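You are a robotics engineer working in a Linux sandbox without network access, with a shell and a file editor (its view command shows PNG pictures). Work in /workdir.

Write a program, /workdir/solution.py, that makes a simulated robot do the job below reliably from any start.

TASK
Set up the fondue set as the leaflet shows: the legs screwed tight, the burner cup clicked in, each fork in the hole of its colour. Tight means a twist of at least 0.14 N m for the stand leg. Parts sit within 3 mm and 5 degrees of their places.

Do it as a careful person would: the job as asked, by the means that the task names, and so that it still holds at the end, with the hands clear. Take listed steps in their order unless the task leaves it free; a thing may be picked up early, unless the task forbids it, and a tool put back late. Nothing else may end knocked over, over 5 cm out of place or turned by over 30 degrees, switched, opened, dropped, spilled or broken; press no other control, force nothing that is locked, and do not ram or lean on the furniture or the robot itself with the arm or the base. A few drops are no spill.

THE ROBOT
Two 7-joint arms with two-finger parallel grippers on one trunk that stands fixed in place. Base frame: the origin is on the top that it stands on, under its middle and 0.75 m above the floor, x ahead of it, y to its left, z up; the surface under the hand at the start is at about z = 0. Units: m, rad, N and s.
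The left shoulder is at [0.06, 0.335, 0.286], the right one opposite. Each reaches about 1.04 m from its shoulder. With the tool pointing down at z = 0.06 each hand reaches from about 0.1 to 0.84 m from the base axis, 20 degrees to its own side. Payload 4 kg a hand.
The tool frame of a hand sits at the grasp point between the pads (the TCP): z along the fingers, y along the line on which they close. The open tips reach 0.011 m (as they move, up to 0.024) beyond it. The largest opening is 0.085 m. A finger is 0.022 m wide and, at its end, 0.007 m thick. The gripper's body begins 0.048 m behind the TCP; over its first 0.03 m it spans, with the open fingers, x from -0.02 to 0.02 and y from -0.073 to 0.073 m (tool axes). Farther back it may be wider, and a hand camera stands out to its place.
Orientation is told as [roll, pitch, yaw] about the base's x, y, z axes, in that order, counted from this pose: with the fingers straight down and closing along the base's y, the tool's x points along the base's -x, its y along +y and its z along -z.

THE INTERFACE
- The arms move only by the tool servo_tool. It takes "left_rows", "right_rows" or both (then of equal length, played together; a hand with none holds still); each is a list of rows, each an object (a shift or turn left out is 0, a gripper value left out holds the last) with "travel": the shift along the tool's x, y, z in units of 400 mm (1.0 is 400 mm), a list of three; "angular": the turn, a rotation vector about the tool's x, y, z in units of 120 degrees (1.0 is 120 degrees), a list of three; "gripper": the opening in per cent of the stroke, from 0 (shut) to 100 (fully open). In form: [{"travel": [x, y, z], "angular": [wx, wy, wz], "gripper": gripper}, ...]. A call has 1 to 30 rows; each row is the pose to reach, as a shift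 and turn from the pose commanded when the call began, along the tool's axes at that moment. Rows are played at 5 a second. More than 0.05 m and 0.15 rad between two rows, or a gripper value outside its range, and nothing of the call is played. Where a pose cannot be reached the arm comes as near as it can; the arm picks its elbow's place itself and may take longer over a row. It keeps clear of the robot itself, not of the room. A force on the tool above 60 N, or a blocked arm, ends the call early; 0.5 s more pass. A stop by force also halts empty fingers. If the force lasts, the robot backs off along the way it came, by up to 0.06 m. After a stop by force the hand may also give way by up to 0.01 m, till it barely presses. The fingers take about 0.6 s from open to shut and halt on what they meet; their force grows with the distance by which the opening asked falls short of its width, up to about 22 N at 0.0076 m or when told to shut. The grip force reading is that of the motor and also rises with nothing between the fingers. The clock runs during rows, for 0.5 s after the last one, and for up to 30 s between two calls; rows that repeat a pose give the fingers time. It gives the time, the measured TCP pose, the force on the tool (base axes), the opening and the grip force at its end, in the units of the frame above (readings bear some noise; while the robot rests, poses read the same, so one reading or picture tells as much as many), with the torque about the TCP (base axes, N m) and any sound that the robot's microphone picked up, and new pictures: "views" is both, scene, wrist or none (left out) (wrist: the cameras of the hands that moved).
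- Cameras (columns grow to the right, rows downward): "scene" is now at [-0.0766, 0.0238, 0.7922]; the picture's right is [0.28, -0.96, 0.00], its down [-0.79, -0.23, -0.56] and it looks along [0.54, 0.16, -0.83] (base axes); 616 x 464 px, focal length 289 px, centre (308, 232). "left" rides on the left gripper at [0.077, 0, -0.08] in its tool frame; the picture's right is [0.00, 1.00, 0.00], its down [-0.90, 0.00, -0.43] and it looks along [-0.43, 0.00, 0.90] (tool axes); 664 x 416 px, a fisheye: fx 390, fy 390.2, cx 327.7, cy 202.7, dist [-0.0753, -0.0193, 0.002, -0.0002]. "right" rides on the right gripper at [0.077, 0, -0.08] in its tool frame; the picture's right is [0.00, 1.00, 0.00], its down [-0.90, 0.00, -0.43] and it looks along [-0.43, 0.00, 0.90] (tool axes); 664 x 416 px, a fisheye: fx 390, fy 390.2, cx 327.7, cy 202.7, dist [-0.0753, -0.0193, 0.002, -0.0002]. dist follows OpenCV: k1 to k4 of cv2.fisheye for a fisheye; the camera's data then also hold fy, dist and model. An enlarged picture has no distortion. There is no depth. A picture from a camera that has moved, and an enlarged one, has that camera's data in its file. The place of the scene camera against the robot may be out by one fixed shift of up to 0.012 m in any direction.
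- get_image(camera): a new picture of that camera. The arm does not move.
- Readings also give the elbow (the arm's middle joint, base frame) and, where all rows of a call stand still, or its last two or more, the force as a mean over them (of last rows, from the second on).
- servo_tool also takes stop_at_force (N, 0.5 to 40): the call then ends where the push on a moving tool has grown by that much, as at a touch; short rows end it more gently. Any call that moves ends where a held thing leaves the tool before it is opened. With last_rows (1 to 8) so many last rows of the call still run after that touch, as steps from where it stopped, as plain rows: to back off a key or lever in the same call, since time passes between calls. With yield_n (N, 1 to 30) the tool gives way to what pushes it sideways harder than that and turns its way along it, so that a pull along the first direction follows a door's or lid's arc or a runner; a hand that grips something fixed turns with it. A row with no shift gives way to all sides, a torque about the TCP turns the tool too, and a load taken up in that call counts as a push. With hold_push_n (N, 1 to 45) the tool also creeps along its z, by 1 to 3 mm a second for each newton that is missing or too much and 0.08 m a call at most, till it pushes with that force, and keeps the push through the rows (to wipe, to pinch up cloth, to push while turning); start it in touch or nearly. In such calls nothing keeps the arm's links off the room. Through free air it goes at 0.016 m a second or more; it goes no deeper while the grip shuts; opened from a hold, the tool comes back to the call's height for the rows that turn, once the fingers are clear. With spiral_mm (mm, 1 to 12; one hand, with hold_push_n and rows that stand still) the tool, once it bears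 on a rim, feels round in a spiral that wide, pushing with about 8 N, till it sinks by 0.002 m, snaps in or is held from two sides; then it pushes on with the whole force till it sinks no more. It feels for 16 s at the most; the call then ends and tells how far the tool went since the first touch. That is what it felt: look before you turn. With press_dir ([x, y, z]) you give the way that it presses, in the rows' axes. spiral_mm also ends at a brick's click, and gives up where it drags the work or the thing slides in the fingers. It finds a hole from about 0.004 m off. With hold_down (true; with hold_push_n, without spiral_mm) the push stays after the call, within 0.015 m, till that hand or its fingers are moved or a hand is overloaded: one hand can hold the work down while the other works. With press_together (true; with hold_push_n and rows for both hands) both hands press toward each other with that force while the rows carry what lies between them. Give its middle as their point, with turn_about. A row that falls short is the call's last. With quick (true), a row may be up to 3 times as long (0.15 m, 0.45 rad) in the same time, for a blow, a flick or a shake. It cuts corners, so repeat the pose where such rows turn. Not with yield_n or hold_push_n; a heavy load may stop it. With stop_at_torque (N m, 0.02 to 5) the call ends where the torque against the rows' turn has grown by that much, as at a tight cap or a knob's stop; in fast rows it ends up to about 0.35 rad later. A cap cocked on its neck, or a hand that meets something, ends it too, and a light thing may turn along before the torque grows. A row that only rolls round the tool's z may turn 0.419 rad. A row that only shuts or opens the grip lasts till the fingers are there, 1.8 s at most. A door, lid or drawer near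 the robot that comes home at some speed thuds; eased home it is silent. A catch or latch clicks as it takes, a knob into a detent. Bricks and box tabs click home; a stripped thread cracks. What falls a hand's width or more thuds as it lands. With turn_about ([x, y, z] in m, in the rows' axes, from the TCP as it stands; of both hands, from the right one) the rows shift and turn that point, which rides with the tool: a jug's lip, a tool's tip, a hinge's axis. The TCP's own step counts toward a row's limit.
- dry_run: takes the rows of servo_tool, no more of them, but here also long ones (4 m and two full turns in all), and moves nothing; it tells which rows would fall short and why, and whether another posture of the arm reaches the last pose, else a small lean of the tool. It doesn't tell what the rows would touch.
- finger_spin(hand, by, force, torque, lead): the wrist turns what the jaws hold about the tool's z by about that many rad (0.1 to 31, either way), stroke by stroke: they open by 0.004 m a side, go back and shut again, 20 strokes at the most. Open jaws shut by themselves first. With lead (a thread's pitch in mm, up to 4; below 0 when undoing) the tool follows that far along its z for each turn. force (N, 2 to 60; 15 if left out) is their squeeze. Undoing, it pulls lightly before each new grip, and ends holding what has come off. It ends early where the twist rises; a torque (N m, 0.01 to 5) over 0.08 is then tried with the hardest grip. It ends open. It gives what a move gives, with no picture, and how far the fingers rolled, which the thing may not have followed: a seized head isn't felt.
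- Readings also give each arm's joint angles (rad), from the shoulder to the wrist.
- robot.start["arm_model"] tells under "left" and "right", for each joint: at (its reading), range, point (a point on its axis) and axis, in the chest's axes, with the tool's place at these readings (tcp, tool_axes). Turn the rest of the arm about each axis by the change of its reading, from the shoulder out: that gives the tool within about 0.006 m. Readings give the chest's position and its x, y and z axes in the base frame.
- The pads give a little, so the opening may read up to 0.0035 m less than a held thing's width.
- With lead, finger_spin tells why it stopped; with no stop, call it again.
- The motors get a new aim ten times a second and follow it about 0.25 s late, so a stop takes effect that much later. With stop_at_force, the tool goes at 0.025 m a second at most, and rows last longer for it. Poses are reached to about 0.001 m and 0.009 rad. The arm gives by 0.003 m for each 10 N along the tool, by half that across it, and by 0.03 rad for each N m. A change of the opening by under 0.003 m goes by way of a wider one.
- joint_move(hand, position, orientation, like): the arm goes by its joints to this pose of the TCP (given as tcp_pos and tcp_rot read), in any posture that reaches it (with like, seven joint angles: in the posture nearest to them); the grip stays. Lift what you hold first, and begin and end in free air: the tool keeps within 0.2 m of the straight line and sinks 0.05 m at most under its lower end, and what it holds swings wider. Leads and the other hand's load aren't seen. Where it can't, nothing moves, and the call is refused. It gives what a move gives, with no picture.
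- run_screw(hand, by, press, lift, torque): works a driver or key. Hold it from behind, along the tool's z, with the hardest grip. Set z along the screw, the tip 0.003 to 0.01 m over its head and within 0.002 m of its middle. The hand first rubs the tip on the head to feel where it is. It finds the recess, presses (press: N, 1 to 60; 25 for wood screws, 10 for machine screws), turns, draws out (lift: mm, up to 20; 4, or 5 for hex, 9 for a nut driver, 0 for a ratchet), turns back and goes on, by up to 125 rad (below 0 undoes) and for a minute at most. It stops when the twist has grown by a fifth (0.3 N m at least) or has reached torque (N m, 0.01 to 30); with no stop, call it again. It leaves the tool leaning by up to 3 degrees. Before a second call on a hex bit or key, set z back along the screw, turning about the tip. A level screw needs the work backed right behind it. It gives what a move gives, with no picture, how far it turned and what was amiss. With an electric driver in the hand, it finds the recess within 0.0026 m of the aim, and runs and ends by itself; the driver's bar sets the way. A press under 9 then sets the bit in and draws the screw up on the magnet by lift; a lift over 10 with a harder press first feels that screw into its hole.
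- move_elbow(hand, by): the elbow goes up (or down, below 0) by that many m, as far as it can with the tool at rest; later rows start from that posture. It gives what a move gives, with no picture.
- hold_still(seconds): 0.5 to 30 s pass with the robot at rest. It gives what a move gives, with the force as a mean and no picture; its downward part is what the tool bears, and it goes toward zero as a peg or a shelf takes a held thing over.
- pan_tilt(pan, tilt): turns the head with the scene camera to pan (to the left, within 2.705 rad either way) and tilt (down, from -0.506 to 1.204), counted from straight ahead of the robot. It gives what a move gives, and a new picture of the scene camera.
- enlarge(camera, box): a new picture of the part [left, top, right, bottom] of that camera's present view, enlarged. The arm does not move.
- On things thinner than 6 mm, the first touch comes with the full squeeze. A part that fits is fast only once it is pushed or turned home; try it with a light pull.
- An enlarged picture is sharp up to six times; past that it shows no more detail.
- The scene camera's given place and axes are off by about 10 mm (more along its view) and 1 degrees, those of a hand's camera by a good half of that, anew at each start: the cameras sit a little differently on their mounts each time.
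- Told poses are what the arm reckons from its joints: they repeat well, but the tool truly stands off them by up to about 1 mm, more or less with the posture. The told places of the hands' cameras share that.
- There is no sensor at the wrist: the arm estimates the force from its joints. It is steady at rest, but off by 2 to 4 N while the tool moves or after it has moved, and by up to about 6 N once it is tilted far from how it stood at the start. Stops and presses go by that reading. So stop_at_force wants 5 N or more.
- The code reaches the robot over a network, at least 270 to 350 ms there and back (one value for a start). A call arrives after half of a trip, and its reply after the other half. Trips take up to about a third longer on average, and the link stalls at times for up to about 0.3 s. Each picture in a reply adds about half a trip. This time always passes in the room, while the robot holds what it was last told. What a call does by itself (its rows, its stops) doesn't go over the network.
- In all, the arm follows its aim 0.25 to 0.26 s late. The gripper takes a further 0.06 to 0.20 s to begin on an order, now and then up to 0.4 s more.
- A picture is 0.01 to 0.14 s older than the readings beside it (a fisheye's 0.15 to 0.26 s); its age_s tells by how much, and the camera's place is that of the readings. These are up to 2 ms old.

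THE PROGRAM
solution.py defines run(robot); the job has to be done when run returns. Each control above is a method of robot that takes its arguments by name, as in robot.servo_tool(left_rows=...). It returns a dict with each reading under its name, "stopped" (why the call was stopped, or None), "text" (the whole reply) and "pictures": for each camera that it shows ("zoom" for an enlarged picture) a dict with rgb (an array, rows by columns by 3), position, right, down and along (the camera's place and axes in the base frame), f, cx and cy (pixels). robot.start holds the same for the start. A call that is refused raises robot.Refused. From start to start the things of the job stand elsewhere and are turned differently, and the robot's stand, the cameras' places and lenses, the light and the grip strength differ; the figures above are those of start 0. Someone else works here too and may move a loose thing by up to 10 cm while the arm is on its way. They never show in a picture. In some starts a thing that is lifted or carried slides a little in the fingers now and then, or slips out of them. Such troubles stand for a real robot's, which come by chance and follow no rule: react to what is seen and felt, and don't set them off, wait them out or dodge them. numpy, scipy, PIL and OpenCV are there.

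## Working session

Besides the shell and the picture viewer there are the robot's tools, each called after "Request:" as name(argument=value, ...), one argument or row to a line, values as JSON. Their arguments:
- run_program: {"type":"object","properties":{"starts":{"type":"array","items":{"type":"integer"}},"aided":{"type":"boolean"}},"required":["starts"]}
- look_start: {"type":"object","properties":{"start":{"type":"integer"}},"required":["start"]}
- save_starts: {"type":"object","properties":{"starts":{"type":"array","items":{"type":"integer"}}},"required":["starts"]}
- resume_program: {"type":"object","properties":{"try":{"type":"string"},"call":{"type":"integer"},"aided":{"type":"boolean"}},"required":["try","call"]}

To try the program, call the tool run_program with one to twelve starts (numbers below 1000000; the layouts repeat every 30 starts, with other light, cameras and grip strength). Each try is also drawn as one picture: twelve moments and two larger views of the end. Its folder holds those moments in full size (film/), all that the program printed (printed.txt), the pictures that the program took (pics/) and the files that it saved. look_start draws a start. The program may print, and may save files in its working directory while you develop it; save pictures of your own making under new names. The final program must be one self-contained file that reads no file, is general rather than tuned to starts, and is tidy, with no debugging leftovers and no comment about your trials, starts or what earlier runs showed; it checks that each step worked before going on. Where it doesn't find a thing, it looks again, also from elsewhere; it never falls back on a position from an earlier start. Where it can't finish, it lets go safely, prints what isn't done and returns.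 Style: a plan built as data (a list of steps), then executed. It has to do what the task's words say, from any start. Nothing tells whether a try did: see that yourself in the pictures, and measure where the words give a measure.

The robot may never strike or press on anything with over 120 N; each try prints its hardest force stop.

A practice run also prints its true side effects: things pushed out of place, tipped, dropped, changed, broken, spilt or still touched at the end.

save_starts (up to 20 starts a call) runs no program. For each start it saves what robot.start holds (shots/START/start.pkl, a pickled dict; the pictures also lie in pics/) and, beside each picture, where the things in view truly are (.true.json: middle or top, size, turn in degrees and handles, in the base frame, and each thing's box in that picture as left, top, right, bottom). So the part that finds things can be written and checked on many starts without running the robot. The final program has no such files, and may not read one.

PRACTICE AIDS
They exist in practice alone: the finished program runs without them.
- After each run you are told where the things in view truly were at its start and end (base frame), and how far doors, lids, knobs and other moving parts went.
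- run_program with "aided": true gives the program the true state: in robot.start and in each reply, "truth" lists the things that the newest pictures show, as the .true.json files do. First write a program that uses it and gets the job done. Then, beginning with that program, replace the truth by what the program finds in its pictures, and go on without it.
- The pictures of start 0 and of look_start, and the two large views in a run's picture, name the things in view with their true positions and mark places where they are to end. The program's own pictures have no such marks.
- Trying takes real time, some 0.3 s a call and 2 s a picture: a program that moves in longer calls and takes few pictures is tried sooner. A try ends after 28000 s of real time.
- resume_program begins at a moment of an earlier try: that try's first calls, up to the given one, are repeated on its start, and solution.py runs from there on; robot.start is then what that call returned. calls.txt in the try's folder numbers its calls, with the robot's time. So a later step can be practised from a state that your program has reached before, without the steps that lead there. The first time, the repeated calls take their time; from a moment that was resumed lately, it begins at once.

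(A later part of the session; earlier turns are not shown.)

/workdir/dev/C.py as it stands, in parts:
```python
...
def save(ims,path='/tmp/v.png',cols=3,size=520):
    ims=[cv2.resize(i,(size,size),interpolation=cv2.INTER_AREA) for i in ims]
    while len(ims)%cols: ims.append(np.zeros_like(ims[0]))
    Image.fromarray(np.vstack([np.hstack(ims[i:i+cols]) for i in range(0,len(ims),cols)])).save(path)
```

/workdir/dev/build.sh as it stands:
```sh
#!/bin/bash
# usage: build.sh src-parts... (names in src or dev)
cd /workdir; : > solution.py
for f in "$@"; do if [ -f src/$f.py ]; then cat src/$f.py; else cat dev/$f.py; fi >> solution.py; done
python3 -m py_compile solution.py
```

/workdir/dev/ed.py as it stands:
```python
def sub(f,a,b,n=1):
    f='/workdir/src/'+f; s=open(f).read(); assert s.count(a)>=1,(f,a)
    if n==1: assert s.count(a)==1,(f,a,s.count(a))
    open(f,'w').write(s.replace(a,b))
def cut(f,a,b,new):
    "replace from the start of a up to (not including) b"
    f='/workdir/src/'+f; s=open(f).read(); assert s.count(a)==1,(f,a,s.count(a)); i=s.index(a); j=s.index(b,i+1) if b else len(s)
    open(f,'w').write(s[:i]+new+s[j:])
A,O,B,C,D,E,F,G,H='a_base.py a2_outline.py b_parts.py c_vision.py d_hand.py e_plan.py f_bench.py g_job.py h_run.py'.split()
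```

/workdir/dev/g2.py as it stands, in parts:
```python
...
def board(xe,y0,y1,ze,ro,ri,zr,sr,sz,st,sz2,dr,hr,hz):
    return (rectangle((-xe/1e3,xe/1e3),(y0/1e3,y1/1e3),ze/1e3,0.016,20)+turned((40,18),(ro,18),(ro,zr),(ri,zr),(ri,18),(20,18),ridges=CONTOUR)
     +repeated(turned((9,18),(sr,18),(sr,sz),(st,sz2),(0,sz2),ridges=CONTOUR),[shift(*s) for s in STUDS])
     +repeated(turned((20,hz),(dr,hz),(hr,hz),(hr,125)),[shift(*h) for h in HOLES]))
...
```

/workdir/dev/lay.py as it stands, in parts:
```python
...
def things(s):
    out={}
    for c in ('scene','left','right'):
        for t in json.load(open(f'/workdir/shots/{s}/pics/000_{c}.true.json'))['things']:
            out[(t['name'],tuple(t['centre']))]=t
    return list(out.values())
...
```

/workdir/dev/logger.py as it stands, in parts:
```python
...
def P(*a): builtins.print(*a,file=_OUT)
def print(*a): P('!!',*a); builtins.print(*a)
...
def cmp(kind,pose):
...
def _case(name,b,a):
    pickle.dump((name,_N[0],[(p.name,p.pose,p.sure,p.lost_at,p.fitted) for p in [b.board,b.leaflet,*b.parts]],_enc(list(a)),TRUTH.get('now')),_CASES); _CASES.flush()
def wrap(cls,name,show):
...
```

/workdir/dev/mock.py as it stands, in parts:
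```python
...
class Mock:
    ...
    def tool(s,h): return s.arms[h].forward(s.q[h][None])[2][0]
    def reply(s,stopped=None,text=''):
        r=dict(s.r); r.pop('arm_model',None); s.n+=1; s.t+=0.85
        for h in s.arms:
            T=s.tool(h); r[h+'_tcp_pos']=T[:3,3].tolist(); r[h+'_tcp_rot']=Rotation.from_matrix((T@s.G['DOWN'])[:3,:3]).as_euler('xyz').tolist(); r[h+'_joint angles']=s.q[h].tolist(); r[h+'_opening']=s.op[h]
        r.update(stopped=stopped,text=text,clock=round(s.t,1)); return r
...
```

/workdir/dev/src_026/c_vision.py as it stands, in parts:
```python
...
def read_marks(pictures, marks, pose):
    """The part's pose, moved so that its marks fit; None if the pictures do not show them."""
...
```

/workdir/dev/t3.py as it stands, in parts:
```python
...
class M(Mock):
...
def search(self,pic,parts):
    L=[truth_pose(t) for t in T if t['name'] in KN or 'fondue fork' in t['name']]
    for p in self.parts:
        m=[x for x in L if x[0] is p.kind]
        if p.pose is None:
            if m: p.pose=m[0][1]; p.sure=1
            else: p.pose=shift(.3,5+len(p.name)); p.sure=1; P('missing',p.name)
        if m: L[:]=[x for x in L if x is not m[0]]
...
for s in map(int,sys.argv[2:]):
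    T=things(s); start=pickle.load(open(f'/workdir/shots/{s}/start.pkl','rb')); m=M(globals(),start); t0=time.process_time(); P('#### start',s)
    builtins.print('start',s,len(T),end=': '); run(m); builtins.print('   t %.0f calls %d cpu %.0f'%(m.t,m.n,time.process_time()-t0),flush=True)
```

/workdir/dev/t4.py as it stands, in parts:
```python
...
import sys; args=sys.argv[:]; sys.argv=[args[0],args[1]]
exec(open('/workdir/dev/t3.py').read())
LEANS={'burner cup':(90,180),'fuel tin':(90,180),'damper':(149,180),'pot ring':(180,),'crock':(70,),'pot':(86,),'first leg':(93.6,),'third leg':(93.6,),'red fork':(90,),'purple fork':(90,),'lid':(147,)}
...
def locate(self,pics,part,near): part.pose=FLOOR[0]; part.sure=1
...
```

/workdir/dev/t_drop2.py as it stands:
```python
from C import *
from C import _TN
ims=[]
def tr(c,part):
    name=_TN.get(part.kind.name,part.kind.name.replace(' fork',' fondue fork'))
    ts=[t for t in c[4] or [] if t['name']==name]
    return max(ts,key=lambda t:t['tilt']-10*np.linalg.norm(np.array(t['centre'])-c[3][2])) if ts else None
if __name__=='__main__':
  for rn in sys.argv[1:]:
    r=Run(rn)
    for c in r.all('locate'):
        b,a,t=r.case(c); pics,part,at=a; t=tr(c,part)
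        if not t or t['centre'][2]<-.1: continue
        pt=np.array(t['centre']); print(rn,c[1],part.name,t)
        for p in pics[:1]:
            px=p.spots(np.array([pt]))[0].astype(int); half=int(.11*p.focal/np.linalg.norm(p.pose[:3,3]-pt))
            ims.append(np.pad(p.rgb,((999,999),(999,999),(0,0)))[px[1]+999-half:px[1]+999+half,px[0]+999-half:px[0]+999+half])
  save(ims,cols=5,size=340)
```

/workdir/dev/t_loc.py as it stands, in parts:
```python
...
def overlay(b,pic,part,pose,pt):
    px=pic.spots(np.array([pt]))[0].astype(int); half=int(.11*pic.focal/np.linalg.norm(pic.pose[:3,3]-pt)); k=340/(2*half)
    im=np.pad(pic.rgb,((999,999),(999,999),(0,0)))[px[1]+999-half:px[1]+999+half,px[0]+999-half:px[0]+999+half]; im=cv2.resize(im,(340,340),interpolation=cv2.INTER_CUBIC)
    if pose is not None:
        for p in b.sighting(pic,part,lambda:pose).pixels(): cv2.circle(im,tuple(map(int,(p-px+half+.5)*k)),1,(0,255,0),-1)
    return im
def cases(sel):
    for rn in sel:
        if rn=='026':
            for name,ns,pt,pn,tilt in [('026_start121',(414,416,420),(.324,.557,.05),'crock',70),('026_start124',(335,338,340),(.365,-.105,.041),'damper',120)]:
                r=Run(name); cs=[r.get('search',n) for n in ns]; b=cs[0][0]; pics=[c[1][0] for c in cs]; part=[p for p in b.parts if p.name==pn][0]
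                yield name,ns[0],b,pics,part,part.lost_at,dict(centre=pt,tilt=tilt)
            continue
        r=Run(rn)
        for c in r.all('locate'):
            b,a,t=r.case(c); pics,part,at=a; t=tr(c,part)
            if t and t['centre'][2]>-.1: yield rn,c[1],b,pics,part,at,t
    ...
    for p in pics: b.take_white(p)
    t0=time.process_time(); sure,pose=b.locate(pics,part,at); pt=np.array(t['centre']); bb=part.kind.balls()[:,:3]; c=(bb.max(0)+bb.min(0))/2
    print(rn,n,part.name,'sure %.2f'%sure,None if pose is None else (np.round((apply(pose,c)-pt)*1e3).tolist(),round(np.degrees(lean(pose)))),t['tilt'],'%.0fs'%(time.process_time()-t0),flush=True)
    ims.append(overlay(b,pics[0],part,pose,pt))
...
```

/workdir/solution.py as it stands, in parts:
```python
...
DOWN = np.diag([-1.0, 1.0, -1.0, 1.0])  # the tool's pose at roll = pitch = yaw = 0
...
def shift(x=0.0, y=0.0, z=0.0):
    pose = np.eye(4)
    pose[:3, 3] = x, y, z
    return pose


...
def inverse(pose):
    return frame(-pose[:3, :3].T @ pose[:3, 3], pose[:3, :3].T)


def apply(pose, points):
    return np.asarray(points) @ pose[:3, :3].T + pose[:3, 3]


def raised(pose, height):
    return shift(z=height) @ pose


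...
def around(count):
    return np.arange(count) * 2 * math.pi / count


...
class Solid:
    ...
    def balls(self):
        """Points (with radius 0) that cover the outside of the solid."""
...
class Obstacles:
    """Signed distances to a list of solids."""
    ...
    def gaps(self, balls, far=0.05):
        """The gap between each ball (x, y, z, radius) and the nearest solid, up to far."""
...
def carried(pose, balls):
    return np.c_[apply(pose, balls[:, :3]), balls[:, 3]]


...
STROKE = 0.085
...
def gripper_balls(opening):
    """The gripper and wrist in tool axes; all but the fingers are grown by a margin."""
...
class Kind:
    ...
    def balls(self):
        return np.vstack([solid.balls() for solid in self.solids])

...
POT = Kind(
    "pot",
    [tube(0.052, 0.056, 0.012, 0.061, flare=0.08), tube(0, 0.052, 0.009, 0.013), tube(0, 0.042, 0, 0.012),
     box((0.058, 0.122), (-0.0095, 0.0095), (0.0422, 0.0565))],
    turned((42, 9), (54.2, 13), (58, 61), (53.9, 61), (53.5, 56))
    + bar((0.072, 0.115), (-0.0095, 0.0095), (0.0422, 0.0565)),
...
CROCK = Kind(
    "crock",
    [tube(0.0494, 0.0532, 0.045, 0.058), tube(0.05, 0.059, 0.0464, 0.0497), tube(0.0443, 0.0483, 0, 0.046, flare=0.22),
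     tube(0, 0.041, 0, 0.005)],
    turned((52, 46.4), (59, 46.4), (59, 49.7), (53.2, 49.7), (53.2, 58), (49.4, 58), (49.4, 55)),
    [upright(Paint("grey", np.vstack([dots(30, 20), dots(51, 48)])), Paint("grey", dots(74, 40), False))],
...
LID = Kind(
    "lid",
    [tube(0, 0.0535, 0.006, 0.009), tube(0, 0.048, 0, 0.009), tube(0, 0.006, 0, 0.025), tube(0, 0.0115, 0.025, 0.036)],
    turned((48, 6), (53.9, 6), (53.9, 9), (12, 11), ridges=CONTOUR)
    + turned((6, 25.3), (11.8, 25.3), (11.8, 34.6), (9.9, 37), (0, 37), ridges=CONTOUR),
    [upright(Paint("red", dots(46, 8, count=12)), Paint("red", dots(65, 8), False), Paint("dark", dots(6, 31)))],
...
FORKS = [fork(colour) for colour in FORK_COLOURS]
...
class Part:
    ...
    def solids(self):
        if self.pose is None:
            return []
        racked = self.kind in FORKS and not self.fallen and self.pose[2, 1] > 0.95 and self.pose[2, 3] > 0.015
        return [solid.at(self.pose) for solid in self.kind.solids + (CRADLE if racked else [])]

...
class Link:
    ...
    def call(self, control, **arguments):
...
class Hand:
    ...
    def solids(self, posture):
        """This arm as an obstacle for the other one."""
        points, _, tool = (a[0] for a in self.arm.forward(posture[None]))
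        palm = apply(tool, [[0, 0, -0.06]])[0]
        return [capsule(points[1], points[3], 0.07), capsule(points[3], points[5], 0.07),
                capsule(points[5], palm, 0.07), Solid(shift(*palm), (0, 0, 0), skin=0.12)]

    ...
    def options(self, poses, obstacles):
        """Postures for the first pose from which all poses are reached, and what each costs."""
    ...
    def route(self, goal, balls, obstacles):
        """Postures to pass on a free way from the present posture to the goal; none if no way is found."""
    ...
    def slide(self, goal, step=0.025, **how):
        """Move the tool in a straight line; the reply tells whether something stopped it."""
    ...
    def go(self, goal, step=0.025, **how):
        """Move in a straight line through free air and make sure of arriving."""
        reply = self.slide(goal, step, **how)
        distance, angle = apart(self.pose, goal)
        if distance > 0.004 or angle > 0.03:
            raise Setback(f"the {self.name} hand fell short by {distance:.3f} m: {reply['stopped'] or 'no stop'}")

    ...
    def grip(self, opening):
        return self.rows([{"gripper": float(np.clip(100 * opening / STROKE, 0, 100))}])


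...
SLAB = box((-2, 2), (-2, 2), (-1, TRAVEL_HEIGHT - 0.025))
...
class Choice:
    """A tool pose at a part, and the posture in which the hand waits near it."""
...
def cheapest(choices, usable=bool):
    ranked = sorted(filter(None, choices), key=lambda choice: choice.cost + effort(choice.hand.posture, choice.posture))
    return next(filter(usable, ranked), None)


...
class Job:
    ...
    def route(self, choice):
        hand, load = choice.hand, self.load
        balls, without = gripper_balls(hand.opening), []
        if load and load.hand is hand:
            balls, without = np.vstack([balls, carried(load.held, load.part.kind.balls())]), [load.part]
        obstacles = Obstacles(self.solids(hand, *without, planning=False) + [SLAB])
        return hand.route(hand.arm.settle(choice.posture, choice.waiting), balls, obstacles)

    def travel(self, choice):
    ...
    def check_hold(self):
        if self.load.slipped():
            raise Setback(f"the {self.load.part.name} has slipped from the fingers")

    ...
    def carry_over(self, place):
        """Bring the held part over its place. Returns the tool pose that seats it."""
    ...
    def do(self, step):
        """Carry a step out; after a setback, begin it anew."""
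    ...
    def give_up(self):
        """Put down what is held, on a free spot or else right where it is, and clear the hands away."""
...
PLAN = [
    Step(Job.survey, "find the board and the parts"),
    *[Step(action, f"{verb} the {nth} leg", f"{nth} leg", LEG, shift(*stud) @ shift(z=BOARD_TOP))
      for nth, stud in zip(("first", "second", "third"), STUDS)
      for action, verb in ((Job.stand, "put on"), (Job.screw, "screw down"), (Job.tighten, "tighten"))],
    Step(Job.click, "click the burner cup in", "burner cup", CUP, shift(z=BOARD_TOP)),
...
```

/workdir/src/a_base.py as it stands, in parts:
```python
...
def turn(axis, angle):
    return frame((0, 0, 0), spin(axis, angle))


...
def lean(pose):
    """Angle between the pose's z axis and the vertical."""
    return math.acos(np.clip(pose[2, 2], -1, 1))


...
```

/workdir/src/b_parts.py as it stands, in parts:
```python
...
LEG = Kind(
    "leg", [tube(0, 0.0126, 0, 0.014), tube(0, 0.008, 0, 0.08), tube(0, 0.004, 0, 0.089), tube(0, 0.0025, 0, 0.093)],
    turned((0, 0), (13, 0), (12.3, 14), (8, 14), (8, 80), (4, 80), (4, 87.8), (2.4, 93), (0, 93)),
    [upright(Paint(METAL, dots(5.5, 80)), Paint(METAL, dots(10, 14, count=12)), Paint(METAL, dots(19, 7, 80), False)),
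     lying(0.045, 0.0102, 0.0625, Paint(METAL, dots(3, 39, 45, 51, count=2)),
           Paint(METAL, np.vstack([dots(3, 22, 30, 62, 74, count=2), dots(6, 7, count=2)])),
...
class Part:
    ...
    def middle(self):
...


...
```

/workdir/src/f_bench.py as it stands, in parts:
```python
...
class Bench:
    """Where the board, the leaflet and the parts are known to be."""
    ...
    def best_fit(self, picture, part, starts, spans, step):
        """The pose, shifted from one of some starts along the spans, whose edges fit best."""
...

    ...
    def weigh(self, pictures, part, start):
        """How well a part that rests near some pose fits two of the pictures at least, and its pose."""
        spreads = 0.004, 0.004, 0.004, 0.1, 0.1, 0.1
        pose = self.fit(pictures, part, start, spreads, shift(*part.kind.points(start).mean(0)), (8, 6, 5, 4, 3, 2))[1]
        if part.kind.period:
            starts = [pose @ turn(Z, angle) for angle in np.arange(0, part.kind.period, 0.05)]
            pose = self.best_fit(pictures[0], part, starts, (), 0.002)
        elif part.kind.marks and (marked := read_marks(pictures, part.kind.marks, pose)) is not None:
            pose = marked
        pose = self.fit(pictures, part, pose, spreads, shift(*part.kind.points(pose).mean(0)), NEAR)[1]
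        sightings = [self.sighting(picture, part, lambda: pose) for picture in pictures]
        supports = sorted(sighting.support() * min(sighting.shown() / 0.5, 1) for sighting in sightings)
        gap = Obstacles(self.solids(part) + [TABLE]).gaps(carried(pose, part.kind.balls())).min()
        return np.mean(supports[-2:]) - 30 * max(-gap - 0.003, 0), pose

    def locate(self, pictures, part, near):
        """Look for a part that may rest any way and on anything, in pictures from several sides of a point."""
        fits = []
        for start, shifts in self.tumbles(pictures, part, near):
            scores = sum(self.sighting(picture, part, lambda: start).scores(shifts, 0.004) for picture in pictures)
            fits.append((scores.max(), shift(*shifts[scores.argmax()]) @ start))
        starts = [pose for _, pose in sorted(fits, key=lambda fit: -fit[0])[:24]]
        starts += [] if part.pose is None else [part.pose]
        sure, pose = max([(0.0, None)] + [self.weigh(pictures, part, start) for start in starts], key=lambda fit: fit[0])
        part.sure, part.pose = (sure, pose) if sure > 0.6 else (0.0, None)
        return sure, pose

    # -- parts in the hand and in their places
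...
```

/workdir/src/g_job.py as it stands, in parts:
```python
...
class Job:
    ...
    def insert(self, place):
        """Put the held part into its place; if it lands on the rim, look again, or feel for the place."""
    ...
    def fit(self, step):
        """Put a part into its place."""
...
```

```bash
cd /workdir/dev; cat > /tmp/e5.py <<'EOF'
from ed import *
sub(F,'''        if part.kind.period:
            starts = [pose @ turn(Z, angle) for angle in np.arange(0, part.kind.period, 0.05)]
            pose = self.best_fit(pictures[0], part, starts, (), 0.002)
        elif part.kind.marks and (marked := read_marks(pictures, part.kind.marks, pose)) is not None:
            pose = marked
''','''        if part.kind.marks and (marked := read_marks(pictures, part.kind.marks, pose)) is not None:
            pose = marked
        elif part.kind.period:
            starts = [pose @ turn(Z, angle) for angle in np.arange(0, part.kind.period, 0.05)]
            pose = self.best_fit(pictures[0], part, starts, (), 0.002)
''')
sub(F,'''        sure, pose = max([(0.0, None)] + [self.weigh(pictures, part, start) for start in starts], key=lambda fit: fit[0])
        part.sure, part.pose = (sure, pose) if sure > 0.6 else (0.0, None)
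        return sure, pose
''','''        part.sure, part.pose = 0.0, None
        for sure, pose in [self.weigh(pictures, part, start) for start in starts]:
            if sure > max(part.sure, 0.6):
                part.sure, part.pose = sure, pose
''')
EOF
PYTHONPATH=. python3 /tmp/e5.py; python3 - <<'EOF'
s=open('/workdir/dev/t_loc.py').read()
s=s.replace("    t0=time.process_time(); sure,pose=b.locate(pics,part,at);","    part.fallen=True; part.pose=None; part.sure=0; part.lost_at=at; W.clear(); t0=time.process_time()\n    for p in pics: b.search(p,[part])\n    s0=part.sure; b.locate(pics,part,at); sure,pose=max(W+[(0,None)],key=lambda w:w[0]);")
s=s.replace("def cases(sel):","W=[]; _w=Bench.weigh\ndef weigh(*a): r=_w(*a); W.append(r); return r\nBench.weigh=weigh\ndef cases(sel):").replace("'sure %.2f'%sure","'search %.2f sure %.2f'%(s0,sure)")
open('/workdir/dev/t_loc.py','w').write(s)
EOF
timeout 560 python3 t_loc.py all 026 027_start1 027_start9
```

```text
026_start121 414 crock search 0.00 sure 0.82 ([0.0, -0.0, 0.0], 70) 70 16s
026_start124 335 damper search 0.00 sure 0.81 ([-0.0, -1.0, -5.0], 117) 120 13s
027_start1 60 lid search 0.00 sure 1.00 ([0.0, -0.0, 0.0], 5) 5 17s
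027_start1 94 crock search 0.00 sure 0.77 ([0.0, -0.0, 0.0], 18) 18 23s
027_start1 129 pot search 0.95 sure 0.95 ([0.0, -0.0, -1.0], 0) 0 22s
027_start1 224 damper search 0.64 sure 0.93 ([-0.0, 0.0, 0.0], 152) 152 8s
027_start1 258 fuel tin search 0.00 sure 0.88 ([1.0, 1.0, -0.0], 165) 171 21s
027_start1 530 first leg search 0.69 sure 0.76 ([0.0, 0.0, 1.0], 0) 0 7s
027_start1 556 red fork search 0.73 sure 0.85 ([-1.0, 0.0, 2.0], 91) 90 11s
027_start1 588 blue fork search 0.00 sure 0.89 ([0.0, 0.0, 2.0], 92) 90 5s
027_start1 616 yellow fork search 0.93 sure 0.89 ([0.0, -1.0, 2.0], 90) 90 4s
027_start9 56 lid search 0.00 sure 0.92 ([-0.0, -0.0, -0.0], 175) 174 16s
027_start9 122 pot search 0.78 sure 0.96 ([0.0, -1.0, 0.0], 7) 7 22s
027_start9 158 pot ring search 0.91 sure 0.89 ([16.0, 26.0, -1.0], 0) 0 8s
027_start9 214 fuel tin search 0.00 sure 0.89 ([-1.0, 1.0, -1.0], 92) 90 8s
027_start9 254 burner cup search 0.00 sure 0.87 ([-1.0, 0.0, -0.0], 1) 0 21s
027_start9 288 first leg search 0.75 sure 0.74 ([209.0, -132.0, 55.0], 0) 93 7s
```

```bash
cd /workdir/dev; cat > /tmp/t9.py <<'EOF'
import sys; sys.path.insert(0,'/workdir/dev')
from t_loc import *
for rn,n,b,pics,part,at,t in cases(['027_start9']):
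    if 'leg' not in part.name: continue
    print(at,t,[(p.name,p.pose[:3,3]) for p in b.parts if p.kind is LEG and p.pose is not None])
    part.fallen=True; part.pose=None; part.sure=0; part.lost_at=at
    for p in pics: b.search(p,[part]); print(part.sure,part.pose[:3,3] if part.pose is not None else None)
    b.locate(pics,part,at); print(sorted([(round(s,2),np.round(p[:3,3],3).tolist(),round(lean(p),2)) for s,p in W])[-6:])
    ims=[overlay(b,p,part,part.pose,np.array(t['centre'])) for p in pics]+[overlay(b,p,part,part.pose,part.middle()) for p in pics]
    save(ims,cols=3,size=400)
EOF
python3 /tmp/t9.py
```

```text
[0.13 0.12 0.  ] {'name': 'stand leg', 'centre': [0.126, 0.119, 0.01], 'size': [0.026, 0.026, 0.093], 'yaw': 71.0, 'tilt': 93, 'foot_top_z': [-0.01, 0.03]} [('second leg', array([ 0.17, -0.01,  0.  ])), ('third leg', array([0.17, 0.1 , 0.01]))]
0.7454545454545455 [ 0.33 -0.01  0.02]
0.7454545454545455 [ 0.33 -0.01  0.02]
0.7454545454545455 [ 0.33 -0.01  0.02]
[(np.float64(0.45), [0.18, 0.096, 0.022], 1.6), (np.float64(0.46), [0.162, 0.097, 0.034], 1.93), (np.float64(0.47), [0.082, 0.133, 0.008], 1.39), (np.float64(0.49), [0.082, 0.133, 0.009], 1.41), (np.float64(0.5), [0.163, 0.101, 0.035], 1.92), (np.float64(0.74), [0.334, -0.014, 0.018], 0.01)]
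```

View /tmp/v.png

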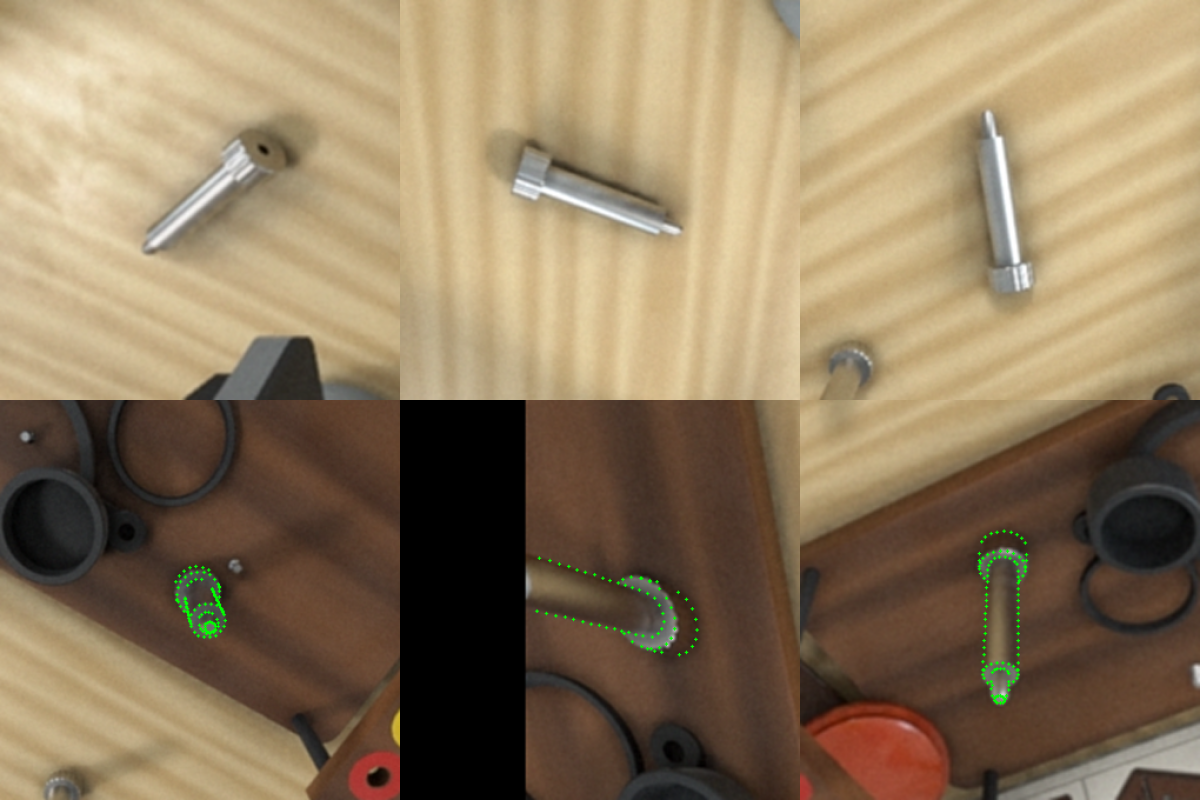

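```bash
cd /workdir/dev; cat >> logger.py <<'EOF'
wrap(Bench,'locate',lambda s,a,r,b:[time.process_time(),a[1].sure] if b is None else f'{a[1].name} search {b[1]:.2f} -> {a[1].sure:.2f} {cmp(a[1].kind,a[1].pose)} at {None if a[1].pose is None else apply(inverse(s.board.pose),a[1].middle())*1e3} cpu {time.process_time()-b[0]:.0f}')
wrap(Job,'take',lambda s,a,r,b:1 if b is None else a[0].fallen and 'hold %d opening %.1f slant %.2f'%([id(x) for x in [a[0].kind.hold,*a[0].kind.spares]].index(id(s.load.hold)),r.opening*1e3,np.arccos(np.clip(-s.load.held[2,2],-1,1))))
wrap(Job,'choose_spot',lambda s,a,r,b:1 if b is None else 'lean %.0f tool %.2f at %s'%(np.degrees(lean(r.tool@s.load.held)),np.pi-lean(r.tool),r.tool[:3,3]*1e3))
_wo=way_out
def way_out(*a): r=_wo(*a); P('   way_out',r*1e3); return r
EOF
sed -i "s/\[(p.name,p.pose,p.sure,p.lost_at,p.fitted) for p in/[(p.name,p.pose,p.sure,p.lost_at,p.fitted,p.fallen) for p in/" logger.py
cat > x4.py <<'EOF'


def run(robot):
    cv2.setNumThreads(1)
    job = Job(robot, PLAN); b = job.bench
    rng = np.random.default_rng(int(abs(robot.start['left_tcp_pos'][0]) * 1e4) + SEED)
    names = [*rng.choice(['first leg', 'second leg', 'third leg'], 1), *rng.choice(STACK, NSTACK, replace=False), *rng.choice([k.name for k in FORKS], NFORK, replace=False)]
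    _insert = Job.insert
    def insert(self, place):
        load = self.load; part = load.part; kind = part.kind; hand = load.hand
        if part.name not in names: return _insert(self, place)
        names.remove(part.name)
        here = hand.pose[:3, 3] * [1, 1, 0]; there = (b.board.pose @ place)[:3, 3] * [1, 1, 0]
        ob = Obstacles(job.solids(hand, planning=False) + [SLAB]); balls = np.vstack([gripper_balls(hand.opening), carried(load.held, kind.balls())])
        mode = rng.choice(['lift', 'lift', 'way', 'over']) if kind in FORKS else 'way'
        if mode == 'lift':
            hand.go(shift(*rng.normal(0, .012, 2), -rng.uniform(0, .05)) @ hand.pose @ turn(Z, rng.normal(0, .12)) @ turn(Y, rng.normal(0, .15)))
        elif mode == 'over':
            job.carry_over(place); hand.go(shift(*rng.normal(0, .012, 2), 0) @ hand.pose)
        else:
            tilt = rng.choice([0, .4, .8]) if kind in (POT, CROCK, LID, *FORKS) else rng.choice([.3, .9, 1.4])
            for _ in range(10):
                at = here + rng.uniform(0, 1) * (there - here); ch = []
                if np.linalg.norm(at - there) > .05 and abs(apply(inverse(b.board.pose), at)[1] + .155) < .045: continue
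                for z in np.arange(.15, .33, .02):
                    for y in around(12):
                        for s in (1, -1):
                            t = shift(*at) @ shift(z=z) @ turn(Z, y) @ turn(Y, s * tilt) @ DOWN
                            if ob.gaps(carried(t, balls)).min() > .022: ch += [Choice(c, hand, t, t, q) for q, c in zip(*hand.options([t], ob))]
                    if ch: break
                if (c := cheapest(ch)) and job.route(c): job.travel(c); break
        P('  INJECT', part.name, mode, '#%d' % _N[0], 'at', apply(inverse(b.board.pose), hand.pose[:3, 3]) * 1e3, 'lean %.0f' % np.degrees(lean(hand.pose @ load.held)))
        hand.grip(min(load.hold.width + .025, STROKE)); job.link.call('hold_still', seconds=.5)
        hand.slide(raised(hand.pose, .03)); hand.grip(0); self.check_hold()
        return _insert(self, place)
    Job.insert = insert
    broken = False
    for step in PLAN:
        if broken and step.part and step.kind not in FORKS: continue
        try: job.do(step)
        except Hopeless as reason:
            P('!! HOPELESS', step.text, reason); job.give_up()
            if not step.part: return
            broken |= step.kind not in FORKS; part = job.parts[step.part]; part.fallen = False; part.fitted = True; job.banned.clear()
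            if part.pose is None: part.pose = shift(5, 5)
            job.steps = [s for s in job.steps if s.part != step.part and not (broken and s.kind is LID)]
    P('END')
EOF
echo "
SEED=0; STACK=['burner cup','fuel tin','damper','pot ring','pot','crock','lid']; NSTACK=3; NFORK=2" > cfg.py
./build.sh a_base a2_outline b_parts c_vision d_hand e_plan f_bench g_job logger h_run cfg x4; export OMP_NUM_THREADS=1 OPENBLAS_NUM_THREADS=1
cat > /tmp/t5.py <<'EOF'
import sys; sys.argv=['x','a']
exec(open('/workdir/dev/t3.py').read())
M.hold_still=lambda s,seconds:s.reply()
for s in (3,5):
    T=things(s); start=pickle.load(open(f'/workdir/shots/{s}/start.pkl','rb')); m=M(globals(),start); ins=Job.insert; run(m); Job.insert=ins
EOF
timeout 500 python3 /tmp/t5.py; grep 'INJECT\|!!\|END\|Error' /tmp/outa.txt
```

```text
  INJECT third leg way #168 at [-213.7   40.3  190.0] lean 80
  INJECT burner cup way #243 at [ -84.6 -215.7  170.0] lean 6
  INJECT damper way #301 at [  30.3 -406.6  190.0] lean 80
  INJECT pot ring way #333 at [-82.7 252.4 190.0] lean 52
  INJECT green fork over #491 at [  -0.2 -181.8  295.7] lean 0
  INJECT purple fork over #581 at [  84.9 -163.4  295.7] lean 0
END
  INJECT first leg way #630 at [-164.6   -0.7  190.0] lean 80
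  INJECT burner cup way #860 at [-144.8   -0.4  170.0] lean 52
  INJECT pot ring way #945 at [-51.5 126.2 210.0] lean 80
  INJECT pot way #976 at [ 10.4  43.6 210.0] lean 5
  INJECT yellow fork over #1082 at [ -39.0 -165.0  299.4] lean 0
  INJECT purple fork lift #1188 at [  64.4 -385.0  140.5] lean 99
END
```

Request:
run_program(
  starts=[0,2,3,5,7,8,10,13,16,19,22,27],
  aided=true,
)

```text
start 0: the program ran to its end; ended at 2054 s after 781 calls; force stops 0; side effects: none; picture: runs/028_start0/film.png
truly, at the start (base frame, m): red fondue fork middle [0.408, -0.187, 0.022], turned -91.0 degrees; yellow fondue fork middle [0.41, -0.091, 0.022], turned -91.0 degrees; green fondue fork middle [0.408, -0.251, 0.022], turned -91.0 degrees; blue fondue fork middle [0.409, -0.155, 0.022], turned -91.0 degrees; white fondue fork middle [0.409, -0.123, 0.022], turned -91.0 degrees; purple fondue fork middle [0.408, -0.219, 0.022], turned -91.0 degrees; fuel tin middle [0.202, -0.28, 0.019], turned -106.0 degrees; burner damper middle [0.325, -0.333, 0.009], turned 170.0 degrees; pot ring middle [0.224, 0.389, 0.008], turned -107.0 degrees; fondue pot middle [0.448, 0.371, 0.031], turned 86.0 degrees; dip crock middle [0.203, 0.604, 0.029], turned -19.0 degrees; fondue lid middle [0.463, -0.372, 0.019], turned -114.0 degrees; stand leg middle [0.113, 0.142, 0.047], turned 44.0 degrees; stand leg middle [0.219, 0.053, 0.047], turned -103.0 degrees; stand leg middle [0.255, -0.129, 0.047], turned -86.0 degrees; burner cup middle [0.135, 0.069, 0.012], turned 46.0 degrees
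truly, at the end (base frame, m): red fondue fork middle [0.316, -0.015, 0.115], turned 44.0 degrees; yellow fondue fork middle [0.411, -0.085, 0.022], turned -93.0 degrees; green fondue fork middle [0.378, -0.015, 0.115], turned 29.0 degrees; blue fondue fork middle [0.408, -0.156, 0.022], turned -90.0 degrees; white fondue fork middle [0.41, -0.133, 0.022], turned -88.0 degrees; purple fondue fork middle [0.511, 0.185, 0.006], turned 180.0 degrees; fuel tin middle [0.394, 0.14, 0.041], turned 138.0 degrees; burner damper middle [0.395, 0.139, 0.062], turned -85.0 degrees; pot ring middle [0.412, 0.14, 0.106], turned -90.0 degrees; fondue pot middle [0.382, 0.17, 0.136], turned 110.0 degrees; dip crock middle [0.393, 0.14, 0.149], turned 177.0 degrees; fondue lid middle [0.404, -0.104, 0.024], turned 147.0 degrees; stand leg middle [0.468, 0.14, 0.065], turned -1.0 degrees; stand leg middle [0.356, 0.075, 0.065], turned -103.0 degrees; stand leg middle [0.356, 0.205, 0.065], turned 7.0 degrees; burner cup middle [0.393, 0.14, 0.03], turned 0.0 degrees
the yellow fork into its hole): no way was found to take hold of the yellow fork.
Setback (put the yellow fork into its hole): no way was found to take hold of the yellow fork.
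Setback (put the yellow fork into its hole): no way was found to take hold of the yellow fork.
Setback (put the blue fork into its hole): no way was found to take hold of the blue fork.
Setback (put the blue fork into its hole): no way was found to take hold of the blue fork.
Setback (put the blue fork into its hole): no way was found to take hold of the blue fork.
Setback (put the blue fork into its hole): no way was found to take hold of the blue fork.
Setback (put the blue fork into its hole): no way was found to take hold of the blue fork.
Setback (put the blue fork into its hole): no way was found to take hold of the blue fork.
Setback (put the blue fork into its hole): no way was found to take hold of the blue fork.
Setback (put the blue fork into its hole): no way was found to take hold of the blue fork.
Setback (put the white fork into its hole): no way was found to take hold of the white fork.
Setback (put the white fork into its hole): no way was found to take hold of the white fork.
Setback (put the white fork into its hole): no way was found to take hold of the white fork.
Setback (put the white fork into its hole): no way was found to take hold of the white fork.
Setback (put the white fork into its hole): no way was found to take hold of the white fork.
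Setback (put the white fork into its hole): no way was found to take hold of the white fork.
Setback (put the white fork into its hole): no way was found to take hold of the white fork.
Setback (put the white fork into its hole): no way was found to take hold of the white fork.
Setback (put the purple fork into its hole): the purple fork has slipped from the fingers.
Setback (put the purple fork into its hole): no way was found to take hold of the purple fork.
Setback (put the purple fork into its hole): no way was found to take hold of the purple fork.
Setback (put the purple fork into its hole): no way was found to take hold of the purple fork.
Setback (put the purple fork into its hole): no way was found to take hold of the purple fork.
Setback (put the purple fork into its hole): no way was found to take hold of the purple fork.
Setback (put the purple fork into its hole): no way was found to take hold of the purple fork.
Setback (put the purple fork into its hole): no way was found to take hold of the purple fork.

start 2: the program ran to its end; ended at 2184 s after 894 calls; force stops 0; side effects: none; picture: runs/028_start2/film.png
truly, at the start (base frame, m): red fondue fork middle [0.41, -0.386, 0.022], turned -89.0 degrees; yellow fondue fork middle [0.408, -0.29, 0.022], turned -89.0 degrees; green fondue fork middle [0.412, -0.45, 0.022], turned -89.0 degrees; blue fondue fork middle [0.409, -0.354, 0.022], turned -89.0 degrees; white fondue fork middle [0.409, -0.322, 0.022], turned -89.0 degrees; purple fondue fork middle [0.411, -0.418, 0.022], turned -89.0 degrees; fuel tin middle [0.174, -0.214, 0.019], turned -132.0 degrees; burner damper middle [0.191, -0.537, 0.009], turned -96.0 degrees; pot ring middle [0.191, 0.178, 0.008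], turned -171.0 degrees; fondue pot middle [0.427, 0.192, 0.031], turned 80.0 degrees; dip crock middle [0.251, 0.388, 0.029], turned -79.0 degrees; fondue lid middle [0.425, -0.579, 0.019], turned 22.0 degrees; stand leg middle [0.182, -0.109, 0.047], turned -84.0 degrees; stand leg middle [0.251, -0.341, 0.047], turned -34.0 degrees; stand leg middle [0.16, -0.051, 0.047], turned 67.0 degrees; burner cup middle [0.208, -0.415, 0.012], turned 34.0 degrees
truly, at the end (base frame, m): red fondue fork middle [0.317, -0.214, 0.115], turned 53.0 degrees; yellow fondue fork middle [0.41, -0.289, 0.022], turned -96.0 degrees; green fondue fork middle [0.379, -0.215, 0.115], turned 154.0 degrees; blue fondue fork middle [0.409, -0.352, 0.022], turned -96.0 degrees; white fondue fork middle [0.41, -0.339, 0.023], turned -97.0 degrees; purple fondue fork middle [0.473, -0.216, 0.115], turned 130.0 degrees; fuel tin middle [0.396, -0.059, 0.041], turned -102.0 degrees; burner damper middle [0.395, -0.059, 0.062], turned -81.0 degrees; pot ring middle [0.414, -0.06, 0.106], turned -90.0 degrees; fondue pot middle [0.385, -0.03, 0.136], turned 110.0 degrees; dip crock middle [0.396, -0.059, 0.149], turned 171.0 degrees; fondue lid middle [0.408, -0.32, 0.024], turned -78.0 degrees; stand leg middle [0.358, -0.124, 0.065], turned -70.0 degrees; stand leg middle [0.47, -0.06, 0.065], turned -33.0 degrees; stand leg middle [0.358, 0.006, 0.065], turned -128.0 degrees; burner cup middle [0.395, -0.06, 0.03], turned 51.0 degrees
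ke hold of the lid.
Setback (put the lid on): no way was found to take hold of the lid.
Setback (put the yellow fork into its hole): no way was found to take hold of the yellow fork.
Setback (put the yellow fork into its hole): no way was found to take hold of the yellow fork.
Setback (put the yellow fork into its hole): no way was found to take hold of the yellow fork.
Setback (put the yellow fork into its hole): no way was found to take hold of the yellow fork.
Setback (put the yellow fork into its hole): no way was found to take hold of the yellow fork.
Setback (put the yellow fork into its hole): no way was found to take hold of the yellow fork.
Setback (put the yellow fork into its hole): no way was found to take hold of the yellow fork.
Setback (put the yellow fork into its hole): no way was found to take hold of the yellow fork.
Setback (put the green fork into its hole): the green fork has slipped from the fingers.
Setback (put the blue fork into its hole): no way was found to take hold of the blue fork.
Setback (put the blue fork into its hole): no way was found to take hold of the blue fork.
Setback (put the blue fork into its hole): no way was found to take hold of the blue fork.
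Setback (put the blue fork into its hole): no way was found to take hold of the blue fork.
Setback (put the blue fork into its hole): no way was found to take hold of the blue fork.
Setback (put the blue fork into its hole): no way was found to take hold of the blue fork.
Setback (put the blue fork into its hole): no way was found to take hold of the blue fork.
Setback (put the blue fork into its hole): no way was found to take hold of the blue fork.
Setback (put the white fork into its hole): no way was found to take hold of the white fork.
Setback (put the white fork into its hole): no way was found to take hold of the white fork.
Setback (put the white fork into its hole): no way was found to take hold of the white fork.
Setback (put the white fork into its hole): no way was found to take hold of the white fork.
Setback (put the white fork into its hole): no way was found to take hold of the white fork.
Setback (put the white fork into its hole): no way was found to take hold of the white fork.
Setback (put the white fork into its hole): no way was found to take hold of the white fork.
Setback (put the white fork into its hole): no way was found to take hold of the white fork.
Setback (put the purple fork into its hole): the purple fork has slipped from the fingers.

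start 3: the program ran to its end; ended at 2420 s after 1008 calls; force stops 0; side effects: fondue damper was dropped, not set down; fondue ring was dropped, not set down; fondue leg was dropped, not set down; fondue cup was dropped, not set down; picture: runs/028_start3/film.png
truly, at the start (base frame, m): red fondue fork middle [0.448, -0.504, 0.022], turned -89.0 degrees; yellow fondue fork middle [0.446, -0.408, 0.022], turned -89.0 degrees; green fondue fork middle [0.449, -0.568, 0.022], turned -89.0 degrees; blue fondue fork middle [0.447, -0.472, 0.022], turned -89.0 degrees; white fondue fork middle [0.447, -0.44, 0.022], turned -89.0 degrees; purple fondue fork middle [0.448, -0.536, 0.022], turned -89.0 degrees; fuel tin middle [0.19, -0.364, 0.019], turned -53.0 degrees; burner damper middle [0.43, -0.709, 0.009], turned -1.0 degrees; pot ring middle [0.287, 0.062, 0.008], turned -85.0 degrees; fondue pot middle [0.456, 0.081, 0.031], turned 82.0 degrees; dip crock middle [0.208, 0.238, 0.029], turned 23.0 degrees; fondue lid middle [0.12, -0.528, 0.019], turned 34.0 degrees; stand leg middle [0.137, 0.001, 0.047], turned 54.0 degrees; stand leg middle [0.172, -0.127, 0.047], turned 77.0 degrees; stand leg middle [0.204, -0.231, 0.047], turned -90.0 degrees; burner cup middle [0.283, -0.427, 0.012], turned 39.0 degrees
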